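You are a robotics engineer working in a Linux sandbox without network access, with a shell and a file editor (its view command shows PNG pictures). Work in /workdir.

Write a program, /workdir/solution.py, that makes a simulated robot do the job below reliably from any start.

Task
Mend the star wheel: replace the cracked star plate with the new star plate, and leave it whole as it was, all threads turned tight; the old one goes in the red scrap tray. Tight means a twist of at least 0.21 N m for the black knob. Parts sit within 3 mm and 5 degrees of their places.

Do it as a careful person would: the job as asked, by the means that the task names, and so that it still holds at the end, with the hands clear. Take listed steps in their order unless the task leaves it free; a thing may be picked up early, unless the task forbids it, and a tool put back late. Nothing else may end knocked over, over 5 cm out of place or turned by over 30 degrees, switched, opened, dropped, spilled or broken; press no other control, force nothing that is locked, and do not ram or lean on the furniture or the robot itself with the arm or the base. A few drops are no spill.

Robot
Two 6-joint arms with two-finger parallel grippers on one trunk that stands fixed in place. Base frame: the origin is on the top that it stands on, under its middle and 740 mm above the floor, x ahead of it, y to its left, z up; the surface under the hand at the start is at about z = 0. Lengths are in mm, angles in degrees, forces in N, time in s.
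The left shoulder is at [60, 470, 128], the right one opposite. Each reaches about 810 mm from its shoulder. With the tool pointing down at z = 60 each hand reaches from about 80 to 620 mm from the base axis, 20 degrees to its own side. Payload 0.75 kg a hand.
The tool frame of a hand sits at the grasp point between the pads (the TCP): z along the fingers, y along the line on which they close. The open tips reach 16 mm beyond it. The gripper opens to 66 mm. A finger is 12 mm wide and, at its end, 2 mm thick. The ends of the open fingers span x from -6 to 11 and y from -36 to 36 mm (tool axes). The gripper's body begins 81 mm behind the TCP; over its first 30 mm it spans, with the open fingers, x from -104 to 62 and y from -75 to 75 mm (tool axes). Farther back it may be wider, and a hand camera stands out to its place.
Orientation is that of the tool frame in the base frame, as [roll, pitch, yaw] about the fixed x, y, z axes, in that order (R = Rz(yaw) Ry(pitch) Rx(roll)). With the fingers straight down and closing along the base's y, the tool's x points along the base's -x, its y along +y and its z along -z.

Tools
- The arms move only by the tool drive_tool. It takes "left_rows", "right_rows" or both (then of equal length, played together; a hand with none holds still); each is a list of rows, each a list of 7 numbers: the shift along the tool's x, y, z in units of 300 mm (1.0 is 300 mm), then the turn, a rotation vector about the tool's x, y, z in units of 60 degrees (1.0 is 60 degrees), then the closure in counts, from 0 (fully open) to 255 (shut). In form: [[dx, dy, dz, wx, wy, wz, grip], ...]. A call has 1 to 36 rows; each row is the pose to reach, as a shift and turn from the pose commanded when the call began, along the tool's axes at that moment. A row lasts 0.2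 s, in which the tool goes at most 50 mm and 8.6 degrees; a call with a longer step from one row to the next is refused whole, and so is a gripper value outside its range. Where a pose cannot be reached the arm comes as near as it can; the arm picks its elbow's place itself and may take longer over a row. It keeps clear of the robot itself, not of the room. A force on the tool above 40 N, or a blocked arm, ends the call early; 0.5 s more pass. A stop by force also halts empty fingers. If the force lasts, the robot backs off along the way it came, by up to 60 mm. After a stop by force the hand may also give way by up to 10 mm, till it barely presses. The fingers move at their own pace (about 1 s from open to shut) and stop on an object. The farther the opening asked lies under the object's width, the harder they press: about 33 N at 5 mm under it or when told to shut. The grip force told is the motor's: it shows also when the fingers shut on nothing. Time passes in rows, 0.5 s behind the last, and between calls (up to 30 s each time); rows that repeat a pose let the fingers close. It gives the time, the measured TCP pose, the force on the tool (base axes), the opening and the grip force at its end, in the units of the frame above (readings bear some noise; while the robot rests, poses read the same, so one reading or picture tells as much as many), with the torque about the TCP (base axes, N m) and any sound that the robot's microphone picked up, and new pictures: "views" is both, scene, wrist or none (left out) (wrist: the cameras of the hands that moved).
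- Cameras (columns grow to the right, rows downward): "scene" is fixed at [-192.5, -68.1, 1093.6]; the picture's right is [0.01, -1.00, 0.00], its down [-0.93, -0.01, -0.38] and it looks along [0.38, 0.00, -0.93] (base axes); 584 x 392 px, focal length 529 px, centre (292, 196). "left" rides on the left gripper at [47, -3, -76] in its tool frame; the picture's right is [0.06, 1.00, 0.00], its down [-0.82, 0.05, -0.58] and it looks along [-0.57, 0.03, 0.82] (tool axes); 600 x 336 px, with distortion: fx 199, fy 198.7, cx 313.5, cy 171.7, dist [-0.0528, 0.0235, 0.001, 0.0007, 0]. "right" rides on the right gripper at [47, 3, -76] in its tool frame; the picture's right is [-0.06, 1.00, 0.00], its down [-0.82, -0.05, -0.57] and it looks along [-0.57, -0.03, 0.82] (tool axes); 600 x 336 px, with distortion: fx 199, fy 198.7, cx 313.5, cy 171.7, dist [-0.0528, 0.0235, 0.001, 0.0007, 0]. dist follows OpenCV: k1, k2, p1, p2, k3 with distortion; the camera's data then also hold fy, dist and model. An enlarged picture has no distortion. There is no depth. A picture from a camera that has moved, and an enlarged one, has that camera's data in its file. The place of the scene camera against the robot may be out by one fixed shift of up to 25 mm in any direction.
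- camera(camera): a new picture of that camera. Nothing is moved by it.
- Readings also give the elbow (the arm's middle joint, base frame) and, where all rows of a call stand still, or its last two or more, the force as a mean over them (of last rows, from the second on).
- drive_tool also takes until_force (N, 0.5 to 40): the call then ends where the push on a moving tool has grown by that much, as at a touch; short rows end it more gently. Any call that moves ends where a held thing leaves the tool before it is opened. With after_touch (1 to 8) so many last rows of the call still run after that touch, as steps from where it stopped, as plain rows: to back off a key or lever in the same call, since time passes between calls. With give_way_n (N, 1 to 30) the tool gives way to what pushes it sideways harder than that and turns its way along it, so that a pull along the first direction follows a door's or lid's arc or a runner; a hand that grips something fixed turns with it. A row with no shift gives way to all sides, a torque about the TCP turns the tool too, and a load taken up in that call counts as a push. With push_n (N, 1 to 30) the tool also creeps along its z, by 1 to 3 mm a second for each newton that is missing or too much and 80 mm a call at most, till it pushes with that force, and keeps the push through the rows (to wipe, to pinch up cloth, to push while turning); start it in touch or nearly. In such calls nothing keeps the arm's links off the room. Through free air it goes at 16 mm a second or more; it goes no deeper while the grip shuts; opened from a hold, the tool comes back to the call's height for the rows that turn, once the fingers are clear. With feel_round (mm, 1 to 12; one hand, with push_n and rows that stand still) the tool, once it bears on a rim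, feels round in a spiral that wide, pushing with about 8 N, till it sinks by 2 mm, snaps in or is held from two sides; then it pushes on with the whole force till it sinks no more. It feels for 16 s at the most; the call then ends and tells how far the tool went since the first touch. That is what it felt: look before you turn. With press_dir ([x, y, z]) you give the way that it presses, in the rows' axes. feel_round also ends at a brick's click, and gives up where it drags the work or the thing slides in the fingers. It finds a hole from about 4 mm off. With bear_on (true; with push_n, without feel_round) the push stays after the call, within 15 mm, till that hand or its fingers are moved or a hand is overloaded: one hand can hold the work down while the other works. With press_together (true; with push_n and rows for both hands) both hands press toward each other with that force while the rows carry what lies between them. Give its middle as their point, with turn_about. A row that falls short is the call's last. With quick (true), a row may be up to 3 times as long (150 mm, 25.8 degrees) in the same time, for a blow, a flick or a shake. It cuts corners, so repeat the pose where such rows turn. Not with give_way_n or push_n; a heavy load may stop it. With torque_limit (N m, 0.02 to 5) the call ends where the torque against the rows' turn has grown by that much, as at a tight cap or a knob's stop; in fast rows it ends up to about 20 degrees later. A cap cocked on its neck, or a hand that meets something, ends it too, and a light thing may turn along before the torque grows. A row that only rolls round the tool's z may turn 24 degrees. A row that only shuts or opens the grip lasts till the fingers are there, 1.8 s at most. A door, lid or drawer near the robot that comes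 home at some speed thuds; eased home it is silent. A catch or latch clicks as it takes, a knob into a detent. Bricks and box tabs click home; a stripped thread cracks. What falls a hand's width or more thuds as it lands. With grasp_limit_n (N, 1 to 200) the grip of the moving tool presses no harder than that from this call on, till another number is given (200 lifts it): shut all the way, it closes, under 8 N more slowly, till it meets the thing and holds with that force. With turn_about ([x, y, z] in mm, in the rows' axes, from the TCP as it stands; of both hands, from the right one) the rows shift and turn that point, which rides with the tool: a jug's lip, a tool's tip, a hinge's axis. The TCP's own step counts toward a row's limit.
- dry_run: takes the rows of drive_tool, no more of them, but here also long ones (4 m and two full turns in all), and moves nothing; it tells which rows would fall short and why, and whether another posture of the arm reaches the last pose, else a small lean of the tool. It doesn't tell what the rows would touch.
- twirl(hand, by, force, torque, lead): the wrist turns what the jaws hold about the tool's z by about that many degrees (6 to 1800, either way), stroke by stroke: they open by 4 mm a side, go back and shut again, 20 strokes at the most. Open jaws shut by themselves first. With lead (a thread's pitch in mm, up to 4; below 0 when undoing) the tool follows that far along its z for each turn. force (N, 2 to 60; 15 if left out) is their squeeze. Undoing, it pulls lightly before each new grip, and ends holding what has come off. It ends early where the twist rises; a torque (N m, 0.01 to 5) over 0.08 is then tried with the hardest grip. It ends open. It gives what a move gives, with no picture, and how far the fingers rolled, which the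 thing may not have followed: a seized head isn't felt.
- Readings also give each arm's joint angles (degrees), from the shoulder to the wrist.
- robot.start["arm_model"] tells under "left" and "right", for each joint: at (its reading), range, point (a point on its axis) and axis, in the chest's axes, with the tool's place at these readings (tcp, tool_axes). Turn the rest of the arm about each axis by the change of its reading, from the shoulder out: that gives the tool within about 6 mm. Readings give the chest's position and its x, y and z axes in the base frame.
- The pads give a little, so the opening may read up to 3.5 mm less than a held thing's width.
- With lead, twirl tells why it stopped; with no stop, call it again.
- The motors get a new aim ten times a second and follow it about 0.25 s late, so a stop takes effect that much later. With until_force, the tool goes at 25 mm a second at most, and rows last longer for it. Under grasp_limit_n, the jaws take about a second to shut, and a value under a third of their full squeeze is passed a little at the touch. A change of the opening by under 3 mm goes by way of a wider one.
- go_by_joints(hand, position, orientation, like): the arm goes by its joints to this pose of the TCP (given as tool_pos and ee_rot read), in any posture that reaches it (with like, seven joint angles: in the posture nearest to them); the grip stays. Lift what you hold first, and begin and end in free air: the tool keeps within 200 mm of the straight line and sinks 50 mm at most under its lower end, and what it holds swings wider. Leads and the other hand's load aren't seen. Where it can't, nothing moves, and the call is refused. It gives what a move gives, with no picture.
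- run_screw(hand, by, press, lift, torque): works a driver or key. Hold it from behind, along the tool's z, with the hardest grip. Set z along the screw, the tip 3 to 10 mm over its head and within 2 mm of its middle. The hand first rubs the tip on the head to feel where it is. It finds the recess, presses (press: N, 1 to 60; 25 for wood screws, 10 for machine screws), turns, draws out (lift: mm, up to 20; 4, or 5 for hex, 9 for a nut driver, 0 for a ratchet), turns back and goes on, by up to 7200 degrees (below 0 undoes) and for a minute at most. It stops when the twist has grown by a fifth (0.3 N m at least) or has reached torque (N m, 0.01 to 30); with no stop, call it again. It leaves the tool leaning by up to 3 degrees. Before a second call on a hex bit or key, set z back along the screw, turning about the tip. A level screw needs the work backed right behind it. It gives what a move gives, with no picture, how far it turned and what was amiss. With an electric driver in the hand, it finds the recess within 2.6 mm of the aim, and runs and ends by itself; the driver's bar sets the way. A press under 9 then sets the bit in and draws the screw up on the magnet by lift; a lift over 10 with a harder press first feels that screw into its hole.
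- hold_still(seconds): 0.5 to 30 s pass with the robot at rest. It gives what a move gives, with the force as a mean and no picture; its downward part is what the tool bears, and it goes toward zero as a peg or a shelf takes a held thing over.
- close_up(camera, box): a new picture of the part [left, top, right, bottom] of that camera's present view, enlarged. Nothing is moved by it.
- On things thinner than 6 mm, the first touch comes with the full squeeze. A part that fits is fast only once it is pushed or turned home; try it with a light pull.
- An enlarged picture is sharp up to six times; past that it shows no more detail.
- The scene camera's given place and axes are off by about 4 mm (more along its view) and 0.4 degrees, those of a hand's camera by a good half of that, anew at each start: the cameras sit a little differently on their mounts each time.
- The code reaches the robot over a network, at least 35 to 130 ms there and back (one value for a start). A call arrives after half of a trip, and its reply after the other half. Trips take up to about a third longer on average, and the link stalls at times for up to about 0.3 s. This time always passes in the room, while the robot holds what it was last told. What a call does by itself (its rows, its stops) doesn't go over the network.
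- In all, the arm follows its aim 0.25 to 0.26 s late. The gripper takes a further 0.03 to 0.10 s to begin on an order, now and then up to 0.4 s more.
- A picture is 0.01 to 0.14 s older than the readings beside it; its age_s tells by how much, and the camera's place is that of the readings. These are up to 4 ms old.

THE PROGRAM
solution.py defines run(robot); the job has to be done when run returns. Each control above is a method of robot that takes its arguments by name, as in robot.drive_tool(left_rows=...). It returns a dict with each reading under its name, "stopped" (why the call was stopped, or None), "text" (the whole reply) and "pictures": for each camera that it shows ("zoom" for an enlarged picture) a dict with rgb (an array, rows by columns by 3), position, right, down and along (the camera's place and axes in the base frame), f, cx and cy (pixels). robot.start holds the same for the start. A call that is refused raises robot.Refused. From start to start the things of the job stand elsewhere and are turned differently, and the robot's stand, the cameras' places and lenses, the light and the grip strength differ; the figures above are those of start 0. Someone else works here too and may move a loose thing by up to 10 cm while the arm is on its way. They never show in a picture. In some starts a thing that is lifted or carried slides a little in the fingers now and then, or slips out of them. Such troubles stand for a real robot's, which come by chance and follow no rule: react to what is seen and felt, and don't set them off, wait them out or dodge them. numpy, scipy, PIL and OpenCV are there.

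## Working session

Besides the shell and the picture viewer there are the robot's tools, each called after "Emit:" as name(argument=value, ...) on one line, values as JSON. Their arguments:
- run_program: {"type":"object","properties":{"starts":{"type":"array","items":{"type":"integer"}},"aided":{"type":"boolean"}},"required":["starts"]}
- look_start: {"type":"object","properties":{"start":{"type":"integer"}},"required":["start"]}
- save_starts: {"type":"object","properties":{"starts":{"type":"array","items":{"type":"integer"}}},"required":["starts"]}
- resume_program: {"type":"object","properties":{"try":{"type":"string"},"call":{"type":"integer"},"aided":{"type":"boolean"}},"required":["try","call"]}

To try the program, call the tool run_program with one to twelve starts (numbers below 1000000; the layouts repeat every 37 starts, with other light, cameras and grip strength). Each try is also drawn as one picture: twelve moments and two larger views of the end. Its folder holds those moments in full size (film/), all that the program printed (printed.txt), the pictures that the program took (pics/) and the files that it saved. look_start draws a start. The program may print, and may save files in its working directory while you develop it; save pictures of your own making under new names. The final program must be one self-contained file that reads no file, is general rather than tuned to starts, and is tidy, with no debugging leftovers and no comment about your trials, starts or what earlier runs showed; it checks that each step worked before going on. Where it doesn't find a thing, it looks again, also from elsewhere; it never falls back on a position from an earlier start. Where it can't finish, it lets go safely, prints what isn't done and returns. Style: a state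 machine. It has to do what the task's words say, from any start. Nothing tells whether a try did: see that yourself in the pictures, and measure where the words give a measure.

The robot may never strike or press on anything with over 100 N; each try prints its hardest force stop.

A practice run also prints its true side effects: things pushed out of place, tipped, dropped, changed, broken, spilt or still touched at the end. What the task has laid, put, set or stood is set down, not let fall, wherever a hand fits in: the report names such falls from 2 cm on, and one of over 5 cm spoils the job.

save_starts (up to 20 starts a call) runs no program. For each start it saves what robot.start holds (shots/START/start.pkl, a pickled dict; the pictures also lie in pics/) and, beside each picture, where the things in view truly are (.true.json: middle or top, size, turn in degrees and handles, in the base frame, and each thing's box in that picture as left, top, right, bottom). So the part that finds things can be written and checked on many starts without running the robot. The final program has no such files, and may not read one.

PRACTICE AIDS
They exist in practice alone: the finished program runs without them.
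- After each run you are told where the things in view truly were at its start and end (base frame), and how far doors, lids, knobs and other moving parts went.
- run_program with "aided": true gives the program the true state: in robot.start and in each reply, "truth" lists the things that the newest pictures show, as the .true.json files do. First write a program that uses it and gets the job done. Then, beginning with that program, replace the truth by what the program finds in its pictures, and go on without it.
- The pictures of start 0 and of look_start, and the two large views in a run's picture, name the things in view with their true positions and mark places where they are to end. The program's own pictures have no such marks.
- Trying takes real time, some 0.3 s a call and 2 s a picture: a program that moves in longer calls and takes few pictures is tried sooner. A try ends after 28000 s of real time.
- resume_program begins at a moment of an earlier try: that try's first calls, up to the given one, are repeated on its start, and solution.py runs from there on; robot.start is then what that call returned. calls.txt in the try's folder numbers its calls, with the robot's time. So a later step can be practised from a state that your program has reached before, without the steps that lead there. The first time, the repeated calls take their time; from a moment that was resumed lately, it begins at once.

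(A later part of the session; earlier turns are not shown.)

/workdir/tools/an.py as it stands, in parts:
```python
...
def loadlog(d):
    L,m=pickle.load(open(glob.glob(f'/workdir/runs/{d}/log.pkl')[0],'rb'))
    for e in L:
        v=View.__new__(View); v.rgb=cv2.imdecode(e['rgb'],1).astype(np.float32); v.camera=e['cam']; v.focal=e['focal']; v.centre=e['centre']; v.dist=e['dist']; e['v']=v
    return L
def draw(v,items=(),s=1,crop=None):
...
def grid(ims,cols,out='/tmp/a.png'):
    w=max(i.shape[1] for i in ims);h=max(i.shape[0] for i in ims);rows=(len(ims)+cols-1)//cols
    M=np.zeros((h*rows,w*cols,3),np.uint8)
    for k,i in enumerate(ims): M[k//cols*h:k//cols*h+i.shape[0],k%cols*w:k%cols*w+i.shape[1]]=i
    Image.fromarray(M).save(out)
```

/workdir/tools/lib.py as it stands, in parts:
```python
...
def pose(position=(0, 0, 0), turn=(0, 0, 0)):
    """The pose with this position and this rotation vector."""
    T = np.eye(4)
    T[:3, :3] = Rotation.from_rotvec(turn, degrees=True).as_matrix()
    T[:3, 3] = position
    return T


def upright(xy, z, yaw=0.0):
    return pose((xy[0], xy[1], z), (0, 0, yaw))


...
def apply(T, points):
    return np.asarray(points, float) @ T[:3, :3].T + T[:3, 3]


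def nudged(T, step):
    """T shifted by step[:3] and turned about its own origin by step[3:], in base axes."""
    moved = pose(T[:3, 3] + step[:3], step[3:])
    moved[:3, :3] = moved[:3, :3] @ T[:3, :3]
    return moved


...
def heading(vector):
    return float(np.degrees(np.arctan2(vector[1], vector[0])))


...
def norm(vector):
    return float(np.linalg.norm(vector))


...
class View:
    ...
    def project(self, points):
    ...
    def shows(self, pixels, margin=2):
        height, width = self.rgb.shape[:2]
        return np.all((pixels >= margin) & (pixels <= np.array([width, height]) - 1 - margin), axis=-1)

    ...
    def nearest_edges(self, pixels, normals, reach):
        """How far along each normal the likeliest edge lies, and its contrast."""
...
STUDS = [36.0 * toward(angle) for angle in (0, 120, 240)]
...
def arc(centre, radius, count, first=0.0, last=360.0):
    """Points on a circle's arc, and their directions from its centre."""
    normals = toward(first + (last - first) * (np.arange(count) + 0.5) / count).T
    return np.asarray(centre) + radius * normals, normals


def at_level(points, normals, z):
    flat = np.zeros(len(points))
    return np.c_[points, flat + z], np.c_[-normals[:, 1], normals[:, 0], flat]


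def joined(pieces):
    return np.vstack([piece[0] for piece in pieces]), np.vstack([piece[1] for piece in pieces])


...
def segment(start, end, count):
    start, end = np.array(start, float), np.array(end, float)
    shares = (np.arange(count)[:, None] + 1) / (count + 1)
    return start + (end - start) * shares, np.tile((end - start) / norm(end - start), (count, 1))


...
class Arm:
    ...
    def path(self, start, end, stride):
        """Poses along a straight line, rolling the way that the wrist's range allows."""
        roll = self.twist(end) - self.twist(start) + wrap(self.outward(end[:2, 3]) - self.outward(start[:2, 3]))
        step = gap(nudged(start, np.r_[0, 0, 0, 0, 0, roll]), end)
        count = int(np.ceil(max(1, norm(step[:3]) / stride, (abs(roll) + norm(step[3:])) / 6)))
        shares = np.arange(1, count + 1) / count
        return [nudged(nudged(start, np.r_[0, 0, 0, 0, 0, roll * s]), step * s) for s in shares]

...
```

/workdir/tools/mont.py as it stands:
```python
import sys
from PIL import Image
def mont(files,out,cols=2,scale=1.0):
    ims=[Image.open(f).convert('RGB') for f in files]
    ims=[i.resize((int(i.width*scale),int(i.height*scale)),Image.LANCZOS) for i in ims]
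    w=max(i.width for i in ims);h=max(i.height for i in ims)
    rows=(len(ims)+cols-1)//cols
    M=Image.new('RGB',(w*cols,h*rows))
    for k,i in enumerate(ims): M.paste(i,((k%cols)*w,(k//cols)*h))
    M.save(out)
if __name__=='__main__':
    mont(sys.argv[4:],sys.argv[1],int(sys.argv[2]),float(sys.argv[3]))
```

```bash
cd /workdir; d=$(ls -d runs/* | tail -1); cat $d/out.txt | sed 's/| None | \[\]//' | tr -s ' ' | awk '/^ z/{printf "%s>%s ",$2,$3; next}{print}' ; ls $d/pics/*.png | xargs -n1 basename | tr '\n' ' '
```

```text
calib right 0.99 1.0 [ 1.56 1.58 0.49 0.01 0.02 -0.24]
calib left 0.98 1.0 [-2.94 1.31 -0.12 0.01 -0.03 0.04]
locate 0.45 0.77 [-2.24 1.75 1.28 -0.95 2.08 -2.3 ] -> [207.36 51.65 177.88]
 41 87.3 [208.45 52.85 125.91] 155 w 25.8 g 33.5 F [-0.9 1.4 -2.1] [-0.11, -0.04, 0.0] 
 46 95.6 [329.57 469.62 27.94] 0 w 25.7 g 32.7 F [ 0.3 -0.3 -4.1] [-0.02, -0.08, 0.02] 
22.83934484052662>22.5 19.83934484052662>19.0 16.83934484052662>16.6 13.839344840526621>16.4 10.839344840526621>16.2 locate 0.89 0.96 [-0.48 -0.1 0.3 -0.2 -0.05 0.08] -> [156.45 81.05 172.31]
 99 189.3 [156.42 80.29 141.14] 155 w 27.8 g 32.8 F [-0.5 1.6 -3.2] [-0.11, -0.05, 0.01] 
 104 197.5 [330.26 520.15 40.21] -11 w 27.8 g 32.6 F [ 0. -0.4 -3.6] [-0.01, -0.1, 0.03] 
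35.84874971230164>34.9 32.84874971230164>33.9 29.84874971230164>28.9 26.84874971230164>26.6 23.84874971230164>26.1 20.84874971230164>25.5 locate 0.69 0.8 [ 0.14 0.45 -0.66 0.08 0.07 -0.09] -> [155.66 21.25 169.52]
 157 291.4 [156.99 22.08 134.97] 155 w 28.1 g 33.5 F [ 0.5 1.7 -3.6] [-0.1, 0.02, 0.0] 
 162 300.6 [328.62 570.43 36.14] -21 w 28.1 g 33.6 F [ 0.6 -0.8 -4.9] [0.01, -0.13, 0.04] 
31.489826387658923>31.6 28.489826387658923>27.8 25.489826387658923>25.3 22.489826387658923>22.8 19.489826387658923>22.6 16.489826387658923>22.5 locate 0.53 0.67 [-0.08 -1.09 1.11 0.5 0.15 0.08] -> [143.73 105.1 161.37]
locate 0.46 0.62 [ 0.22 0.4 -0.42 -0.07 -0.07 0.03] -> [145.15 102.12 134.44]
 183 323.1 [144.88 101.77 108.69] 17 w 39.5 g 32.7 F [ 0.3 -0.3 4.5] [0.04, 0.04, 0.01] 
 184 324.5 [144.74 102.69 119.53] 17 w 38.9 g 32.8 F [ 0.6 -1. -4.8] [-0.02, -0.06, 0.05] 
 held 0.56 [-0.57 0.9 9.79 0.9 -0.3 -0.39] [-0.04 0.03 -0.5 0.17 -0.1 0.1 ]
 186 326.1 [144.63 103.36 130.13] 17 w 38.5 g 33.1 F [ 0. -0.6 -5.3] [-0.03, 0.01, -0.01] 
 held 0.55 [-0.64 1.79 19.41 1.84 0.22 -0.22] [-0.08 0.13 -1.25 0.94 0.28 0.16]
 188 327.6 [144.44 103.75 141.31] 17 w 38.5 g 32.8 F [-0.1 -1. -5.2] [-0.05, -0.05, 0.0] 
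 held 0.55 [-0.91 2.2 30.24 2.19 0.46 -0.29] [-0.06 0.17 -1.49 1.22 0.44 0.17]
 193 333.6 [237.78 380.41 29.09] -3 w 38.7 g 33.0 F [ 0.9 -1.4 -5. ] [0.12, 0.17, -0.01] 
26.0>25.5 23.0>21.6 20.0>20.0 17.0>17.7 14.0>17.1 11.0>17.3 locate 0.77 0.84 [ 0.17 -0.25 -0.25 -0.19 0.18 -0.13] -> [206.33 49.86 159.83]
 212 353.0 [211.2 50.68 84.48] 0 w 17.4 g 33.1 F [-0.2 0.1 5.8] [0.09, -0.01, 0.0] | None | ['stops so far: 1, the hardest at 40 N']
 213 356.0 [209.37 50.47 150.33] 0 w 17.4 g 33.2 F [ 0.2 -0.1 -4. ] [-0.13, 0.03, -0.01] | None | ['stops so far: 1, the hardest at 40 N']
 217 362.9 [260.63 480.47 37.23] -3 w 17.4 g 33.2 F [ 1.5 0.2 -2.4] [0.0, 0.13, 0.06] | None | ['stops so far: 1, the hardest at 40 N']
33.48035325697293>32.7 30.480353256972933>28.9 27.480353256972933>27.2 24.480353256972933>24.4 21.480353256972933>23.4 18.480353256972933>20.5 15.480353256972933>18.8 locate 0.61 0.75 [ 0.02 -0.23 0.08 0.13 0.03 0.09] -> [156.51 84.01 160.91]
 239 386.1 [157.11 80.95 83.42] 0 w 17.5 g 32.9 F [-0.7 -0.5 0.3] [-0.15, -0.06, -0.02] | None | ['stops so far: 1, the hardest at 40 N']
 240 389.1 [157.21 82.06 153.7 ] 0 w 17.5 g 32.7 F [-0.8 -0.7 -3.5] [-0.1, 0.04, 0.01] | None | ['stops so far: 1, the hardest at 40 N']
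 244 396.2 [259.18 530.07 35.13] -17 w 17.5 g 32.9 F [-2.2 0.3 -1. ] [-0.05, 0.11, -0.01] | None | ['stops so far: 1, the hardest at 40 N']
32.418643287389216>30.1 29.418643287389216>29.4 26.418643287389216>24.9 23.418643287389216>23.6 20.418643287389216>22.6 17.418643287389216>19.9 14.418643287389216>17.1 locate 0.72 0.85 [ 0.05 0.04 0.22 0.02 -0.14 0.03] -> [155.79 21.57 157.6 ]
 267 420.8 [156.55 18.69 83.5 ] 0 w 18.2 g 32.4 F [-1. 0. 2.2] [0.15, -0.06, 0.02] | None | ['stops so far: 1, the hardest at 40 N']
 268 423.8 [155.77 18.94 150.86] 0 w 17.8 g 32.9 F [-0.1 0.2 -3.7] [-0.13, 0.01, -0.03] | None | ['stops so far: 1, the hardest at 40 N']
 272 431.8 [260.84 580.74 36.86] -29 w 17.8 g 32.5 F [ 0.6 0. -4.7] [0.02, -0.18, 0.04] | None | ['stops so far: 1, the hardest at 40 N']
32.49704097550358>31.1 29.49704097550358>28.5 26.49704097550358>24.9 23.49704097550358>24.1 20.49704097550358>23.6 17.49704097550358>20.3 14.49704097550358>17.8 locate 0.55 0.76 [ 4.8 -9.95 2.11 -1.63 2.75 0.47] -> [146.9 -13.25 172.51]
locate 0.26 0.53 [-0.43 -0.09 0.21 0.22 0.29 0.08] -> [144.09 -2.58 92.22]
 298 458.8 [144.55 -2.7 68.47] -20 w 37.8 g 32.9 F [ 1.9 6.2 -0.6] [-0.23, 0.11, -0.02] | None | ['stops so far: 1, the hardest at 40 N']
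 299 460.0 [144.6 -2.98 76.36] -20 w 37.7 g 33.1 F [ 0.8 4.7 -6. ] [0.04, 0.0, 0.03] | None | ['stops so far: 1, the hardest at 40 N']
 held 0.48 [-0.24 -0.66 7.13 -0.98 -0.12 0.1 ] [-0.13 -0.26 -0.12 -0.43 -0.38 0.01]
 301 461.6 [144.7 -2.98 86.96] -20 w 37.7 g 33.1 F [ 0.7 2.1 -5.5] [0.03, -0.02, 0.01] | None | ['stops so far: 1, the hardest at 40 N']
 held 0.48 [-0.2 -0.67 17.7 -0.81 0.33 0.1 ] [-0.18 -0.23 -0.03 -0.18 -0.01 0.03]
 303 463.3 [144.42 -3.09 99.11] -20 w 37.7 g 32.7 F [ 0.4 5.1 -6.6] [0.02, 0.12, 0.04] | None | ['stops so far: 1, the hardest at 40 N']
 held 0.5 [-0.46 -0.69 29.93 -0.65 0.3 0.1 ] [-0.17 -0.19 -0.16 -0.24 -0.04 0.05]
 305 464.8 [144.25 -3.01 110.19] -20 w 37.7 g 33.0 F [ 0.1 4.6 -6.2] [0.05, 0.02, 0.05] | None | ['stops so far: 1, the hardest at 40 N']
 held 0.51 [-0.58 -0.64 40.88 -0.85 0.15 0.08] [-0.16 -0.2 -0.27 -0.39 -0.13 0.05]
 307 466.6 [143.96 -3.22 122.67] -20 w 37.7 g 32.9 F [ 0.8 4.5 -5.9] [0.05, 0.04, 0.06] | None | ['stops so far: 1, the hardest at 40 N']
 held 0.56 [-0.94 -0.79 53.29 -0.69 0.35 0.15] [-0.23 -0.13 -0.33 -0.23 0.06 0.12]
 309 468.3 [143.84 -4.32 136. ] -20 w 37.6 g 32.9 F [ 0.6 1.9 -4.5] [0.08, 0.05, -0.02] | None | ['stops so far: 1, the hardest at 40 N']
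 held 0.54 [-1. -2.05 66.22 -1.1 0.42 0.07] [-0.13 -0.2 -0.4 -0.33 0.03 0.02]
 311 469.8 [143.62 -3.94 147.58] -20 w 37.6 g 32.8 F [-0.4 0.7 -5.3] [0.08, 0.05, -0.01] | None | ['stops so far: 1, the hardest at 40 N']
 held 0.54 [-1.33 -1.56 77.89 -0.92 0.56 0.18] [-0.15 -0.17 -0.41 -0.24 0.21 0.04]
 315 474.8 [ 173.76 -292.49 34.73] 3 w 37.9 g 32.7 F [ 0. -0.2 0.5] [-0.18, 0.14, 0.0] | None | ['stops so far: 1, the hardest at 40 N']
30.0>27.5 27.0>26.5 24.0>22.7 21.0>22.2 18.0>22.2 000_left.png 000_right.png 000_scene.png 002_zoom.png 006_zoom.png 012_left.png 055_zoom.png 060_left.png 069_left.png 073_left.png 125_zoom.png 129_left.png 139_left.png 143_left.png 190_zoom.png 195_left.png 204_left.png 208_left.png 213_left.png 218_left.png 220_left.png 222_left.png 223_zoom.png 228_left.png 237_left.png 240_left.png 244_zoom.png 249_zoom.png 253_left.png 264_left.png 267_left.png 271_zoom.png 277_zoom.png 282_left.png 292_left.png 295_left.png 299_zoom.png 307_zoom.png 311_left.png 322_left.png 324_zoom.png 327_right.png 330_right.png 339_right.png 341_right.png 344_right.png 346_right.png 348_right.png 350_right.png 352_right.png 353_zoom.png 356_right.png 364_right.png 366_zoom.png 369_left.png 370_zoom.png 372_left.png 
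```

```bash
cd /workdir; d=runs/012_start5; grep -i -B1 -A1 stop $d/calls.txt; sed -n '198,204p;320,328p' $d/calls.txt | tr '\n' ';'; cd $d/pics; python3 /workdir/tools/mont.py /tmp/a.png 3 0.9 125_zoom.png 222_left.png 223_zoom.png 240_left.png 244_zoom.png 249_zoom.png 322_left.png 352_right.png 366_zoom.png 369_left.png 370_zoom.png 372_left.png
```

```text
198 337.8 s drive_tool;199 338.7 s drive_tool;200 340.2 s drive_tool;201 341.8 s drive_tool;202 341.9 s camera;203 342.9 s drive_tool;204 346.7 s drive_tool;320 479.6 s drive_tool;321 480.6 s drive_tool;322 482.2 s drive_tool;323 482.3 s camera;324 486.1 s drive_tool;325 486.2 s close_up;326 489.6 s drive_tool;327 489.7 s camera;328 489.8 s close_up;
```

View /tmp/a.png

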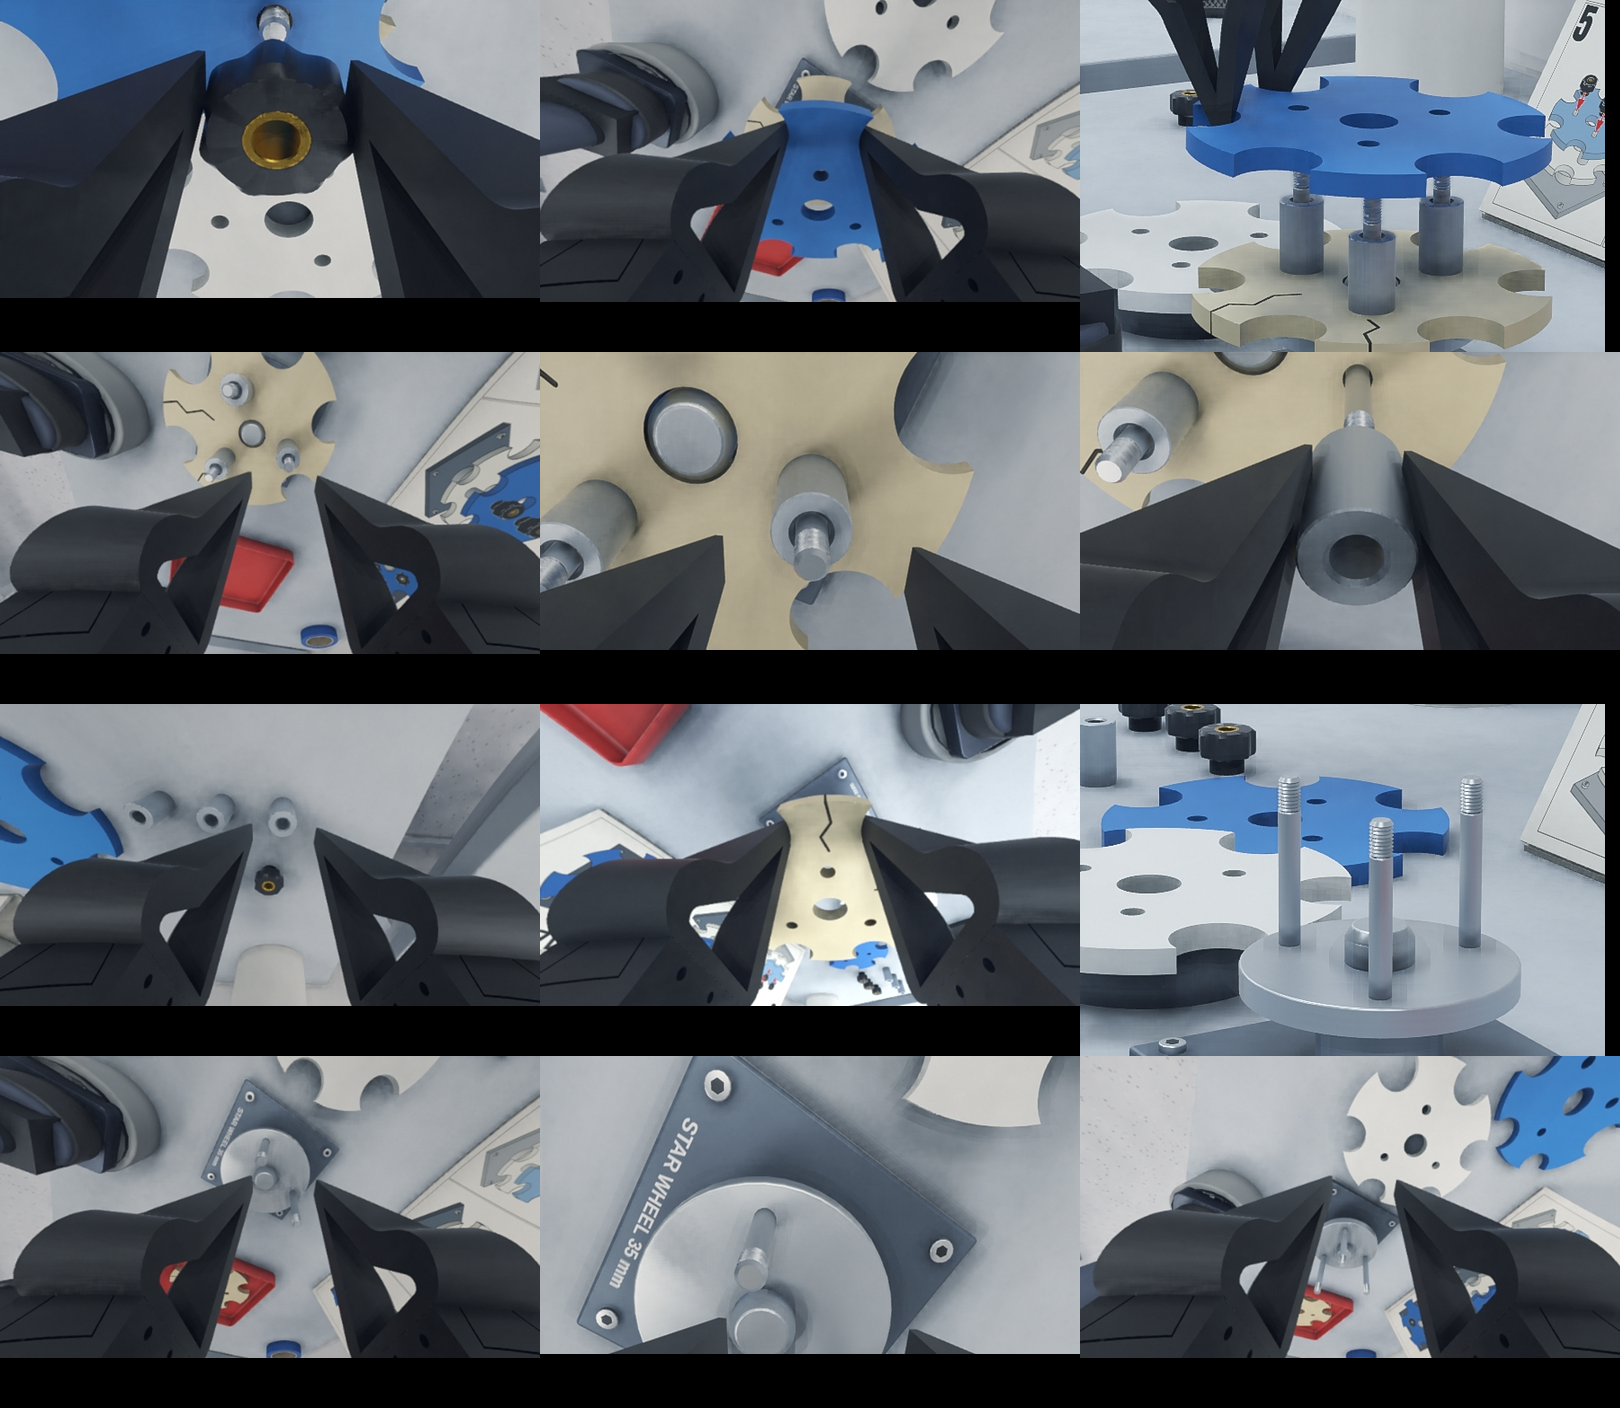

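```bash
cd /workdir
cat > /tmp/f.py <<'EOF'
import sys; sys.path.insert(0,'/workdir/tools')
from an import *
from scipy.optimize import least_squares
L=loadlog('012_start5')
print([(i,e['n'],e['box'] is not None) for i,e in enumerate(L)][18:])
def circ(c,r,z,n=40): return at_level(*arc(c,r,n),z)
def sq(h,z): 
    c=[(h,h),(-h,h),(-h,-h),(h,-h)]
    return joined([segment((*c[i],z),(*c[(i+1)%4],z),20) for i in range(4)])
W=upright((175,50),0)
hub=lambda e:joined([circ((0,0),48,50,80),circ((0,0),12,50),circ((0,0),9,60),sq(65,8)]+[circ(s,3,112,12) for s in STUDS]+[circ(s,4,50,12) for s in STUDS]+[circ((a*53,b*53),5,11,12) for a in (-1,1) for b in (-1,1)])
sp=lambda e:joined([circ(s,10,92,30) for s in STUDS]+[circ(s,10,60,30) for s in STUDS]+[circ(s,6,92,20) for s in STUDS]+[circ(s,3,112,12) for s in STUDS]+[circ((0,0),9,60)])
z=[e for e in L if e['box']==(213,65,413,177)]
grid([draw(L[-2]['v'],[(hub,W)],1.51),draw(L[-3]['v'],[(hub,W)],3,(150,10,450,180)),draw(z[0]['v'],[(sp,W)],1.51),draw(z[2]['v'],[(sp,W)],1.51)],2)
EOF
python3 /tmp/f.py
```

```text
[(18, 189, False), (19, 194, False), (20, 203, False), (21, 206, False), (22, 210, True), (23, 214, True), (24, 218, False), (25, 228, False), (26, 231, False), (27, 235, True), (28, 241, True), (29, 245, False), (30, 255, False), (31, 258, False), (32, 262, True), (33, 269, True), (34, 273, False), (35, 283, False), (36, 288, False), (37, 291, False), (38, 300, False), (39, 302, False), (40, 304, False), (41, 306, False), (42, 308, False), (43, 310, False), (44, 312, False), (45, 316, False), (46, 324, False), (47, 328, False), (48, 329, True), (49, 331, False)]
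```

View /tmp/a.png

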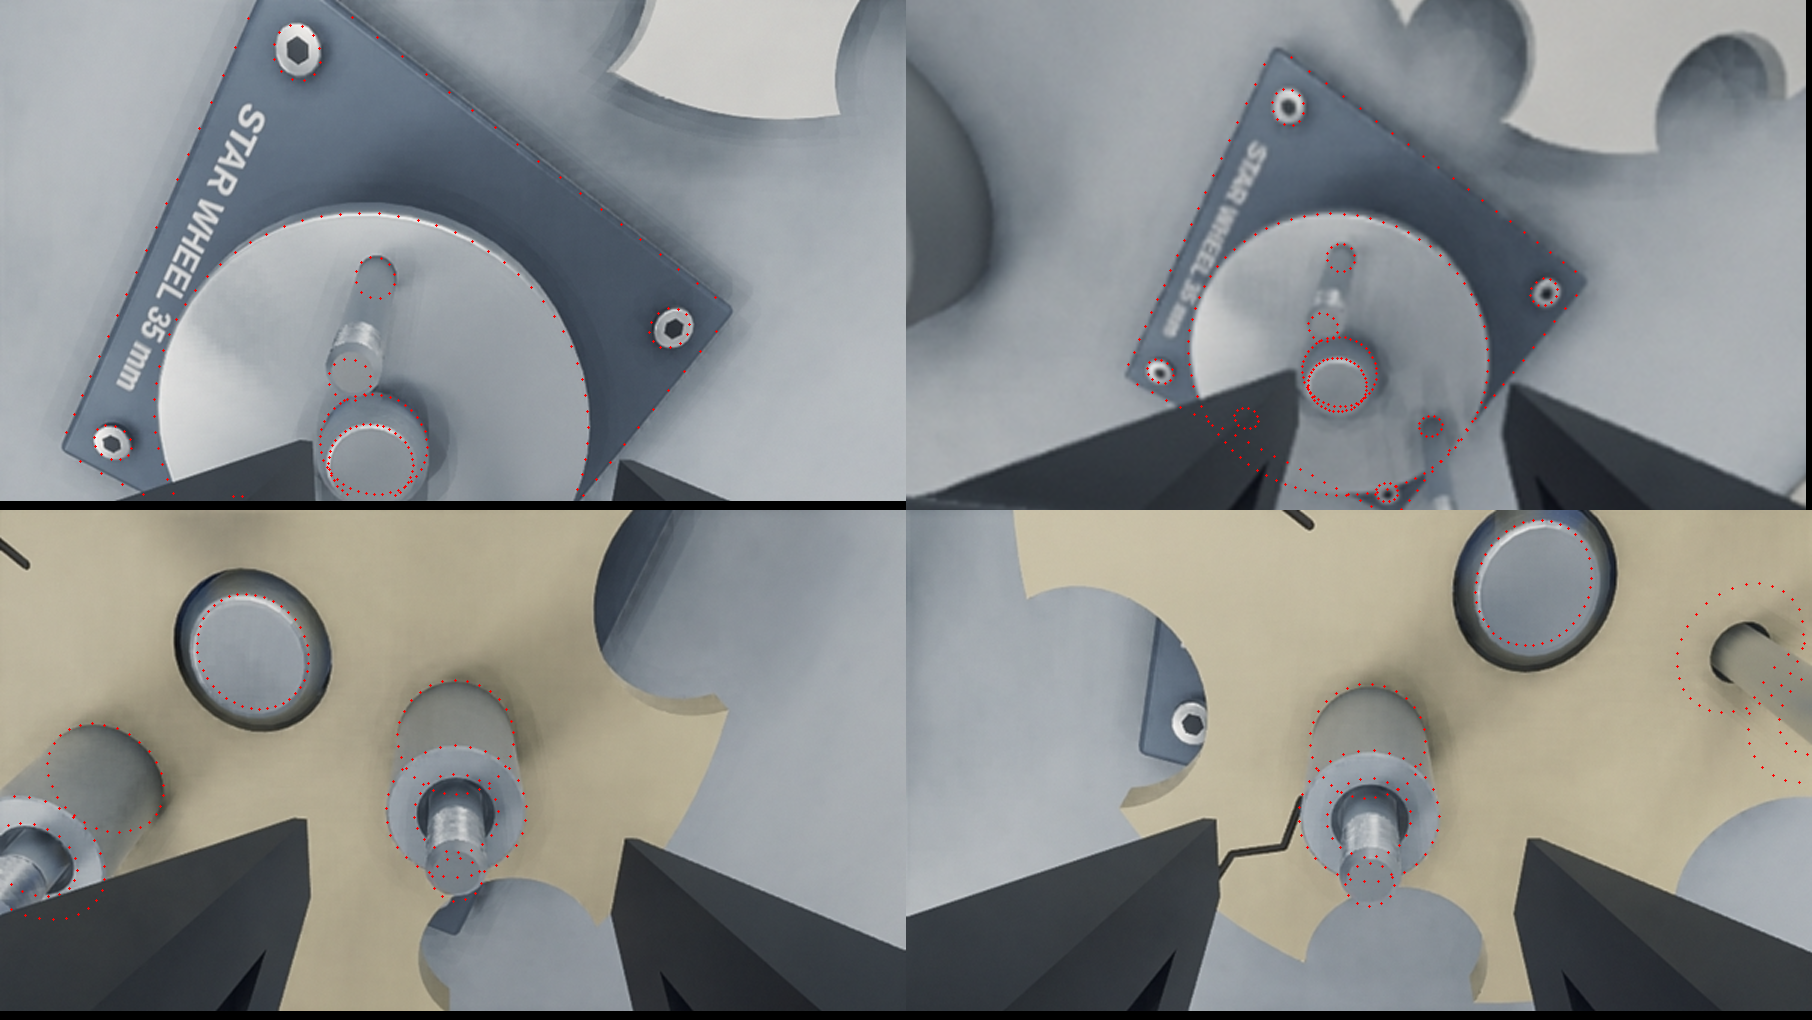

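```bash
cd /workdir; cat > /tmp/f.py <<'EOF'
import sys; sys.path.insert(0,'/workdir/tools')
from an import *
from scipy.optimize import least_squares
L=loadlog('012_start5')
def circ(c,r,z,n=40,a=0,b=360): return at_level(*arc(c,r,n,a,b),z)
def pfit(v,model,x0,T0,prior,reaches=(5,3,2,1.5,1.5)):
    x=np.r_[np.zeros(6),x0]; xs=x.copy()
    for reach in reaches:
        T=nudged(T0,x[:6]); P,t=model(x[6:]); px=v.project(apply(T,P)); al=v.project(apply(T,P+.05*t))-px; al/=np.linalg.norm(al,axis=1)[:,None]; n=np.c_[-al[:,1],al[:,0]]
        m,c=v.nearest_edges(px,n,reach); tg=px+n*m[:,None]; ok=v.shows(px)&(c>2)
        r=least_squares(lambda x:np.r_[((v.project(apply(nudged(T0,x[:6]),model(x[6:])[0]))-tg)*n).sum(1)[ok],np.repeat((x-xs)/prior/5,25)],x,loss='cauchy',f_scale=reach/4);x=r.x
    print(x,np.median(np.abs(r.fun[:ok.sum()])).round(2)); return (lambda e:model(x[6:])),nudged(T0,x[:6])
def sq(h,z): 
    c=[(h,h),(-h,h),(-h,-h),(h,-h)]
    return joined([segment((*c[i],z),(*c[(i+1)%4],z),20) for i in range(4)])
v=L[48]['v']
pfit(v,lambda g:joined([circ((0,0),48,40,60,60,180),circ((0,0),12,50,20,60,180),sq(65,g[0])]+[circ((a*53,b*53),5,g[1],24) for a in (-1,1) for b in (-1,1)]),[9,12],upright((175,50),0),[.5,.5,.5,.2,.2,.2,9,9])
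for i,s in ((22,0),(27,1),(32,2)):
    v=L[i]['v']; T=upright(np.array((175,50))+STUDS[s],60); h=heading(v.camera[:2,3]-T[:2,3])
    pfit(v,lambda g:joined([circ((0,0),10,32),circ((0,0),10,0,20,h-70,h+70),circ((0,0),g[0],32,20,h-120,h+120),circ((0,0),g[1],g[2])]),[5.7,2.9,51.3],T,[.5,.5,.3,.2,.2,.2,9,9,9])
ims=[]
for i in (23,28):
    v=L[i]['v']; v.camera=L[i]['mount']; T=pose((0,0,24),(180,0,0))
    ims.append(draw(v,[pfit(v,lambda g:joined([circ((0,0),10,32),circ((0,0),10,0,20,-70,70),circ((0,0),g[0],32),circ((0,0),g[1],g[2])]),[6,4.6,30.7],T,[2,2,2,2,2,.2,9,9,1],(10,8,5,3,2,1.5))],2,(170,50,430,310)))
K=[e for e in L[:18] if e['box']==(213,115,413,227)]
for e in K:
    v=e['v']; v.camera=e['mount']; rgb=v.rgb; c=np.argwhere(rgb[...,0]-rgb[...,2]>40); c=np.median(c[np.abs(c[:,1]-300)<60],0)[::-1]
    r=np.r_[(c-v.centre)/v.focal,1]@v.camera[:3,:3].T; p=v.camera[:3,3]-r*v.camera[0,3]/r[0]
    T=pose(p+(0,0,22),(180,0,0))
    sh,F=pfit(v,lambda g:joined([circ((0,0),6.3,22),circ((0,0),g[0],22)]),[4.7],T,[2,2,2,2,2,.2,9],(8,5,3,2,1.5))
    v.rgb=255*(v.rgb/255)**.6
    ims.append(draw(v,[(sh,F),(lambda e:joined([circ((0,0),14,21),circ((0,0),15,9,20,-70,70),circ((0,0),8.5,0,20,-70,70)]),F)],2,(170,20,430,280)))
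e=L[46]
grid(ims,3)
EOF
python3 /tmp/f.py
```

```text
[ 0.17  0.56 -0.03 -0.06 -0.08  0.04  8.27 12.82] 0.2
[ 0.03 -0.18 -0.1  -0.09 -0.13 -0.    5.53  3.09 50.49] 0.24
[ 0.02 -0.27 -0.09 -0.08 -0.03 -0.    5.51  3.02 50.35] 0.17
[ 0.29 -0.31 -0.06 -0.03 -0.14 -0.    5.51  2.98 50.27] 0.18
[-1.29  0.21  2.2  -0.03  1.36 -0.    5.75  4.73 30.94] 0.19
[-1.57  0.28  0.98 -0.1   1.43  0.    5.73  4.73 30.92] 0.19
[ 0.43  0.02  0.14  0.02 -0.7  -0.    4.7 ] 0.15
[-2.79  1.11  4.81  0.04  0.35 -0.    4.67] 0.17
[ 0.03  0.08  0.79 -0.41 -0.6   0.    4.72] 0.13
```

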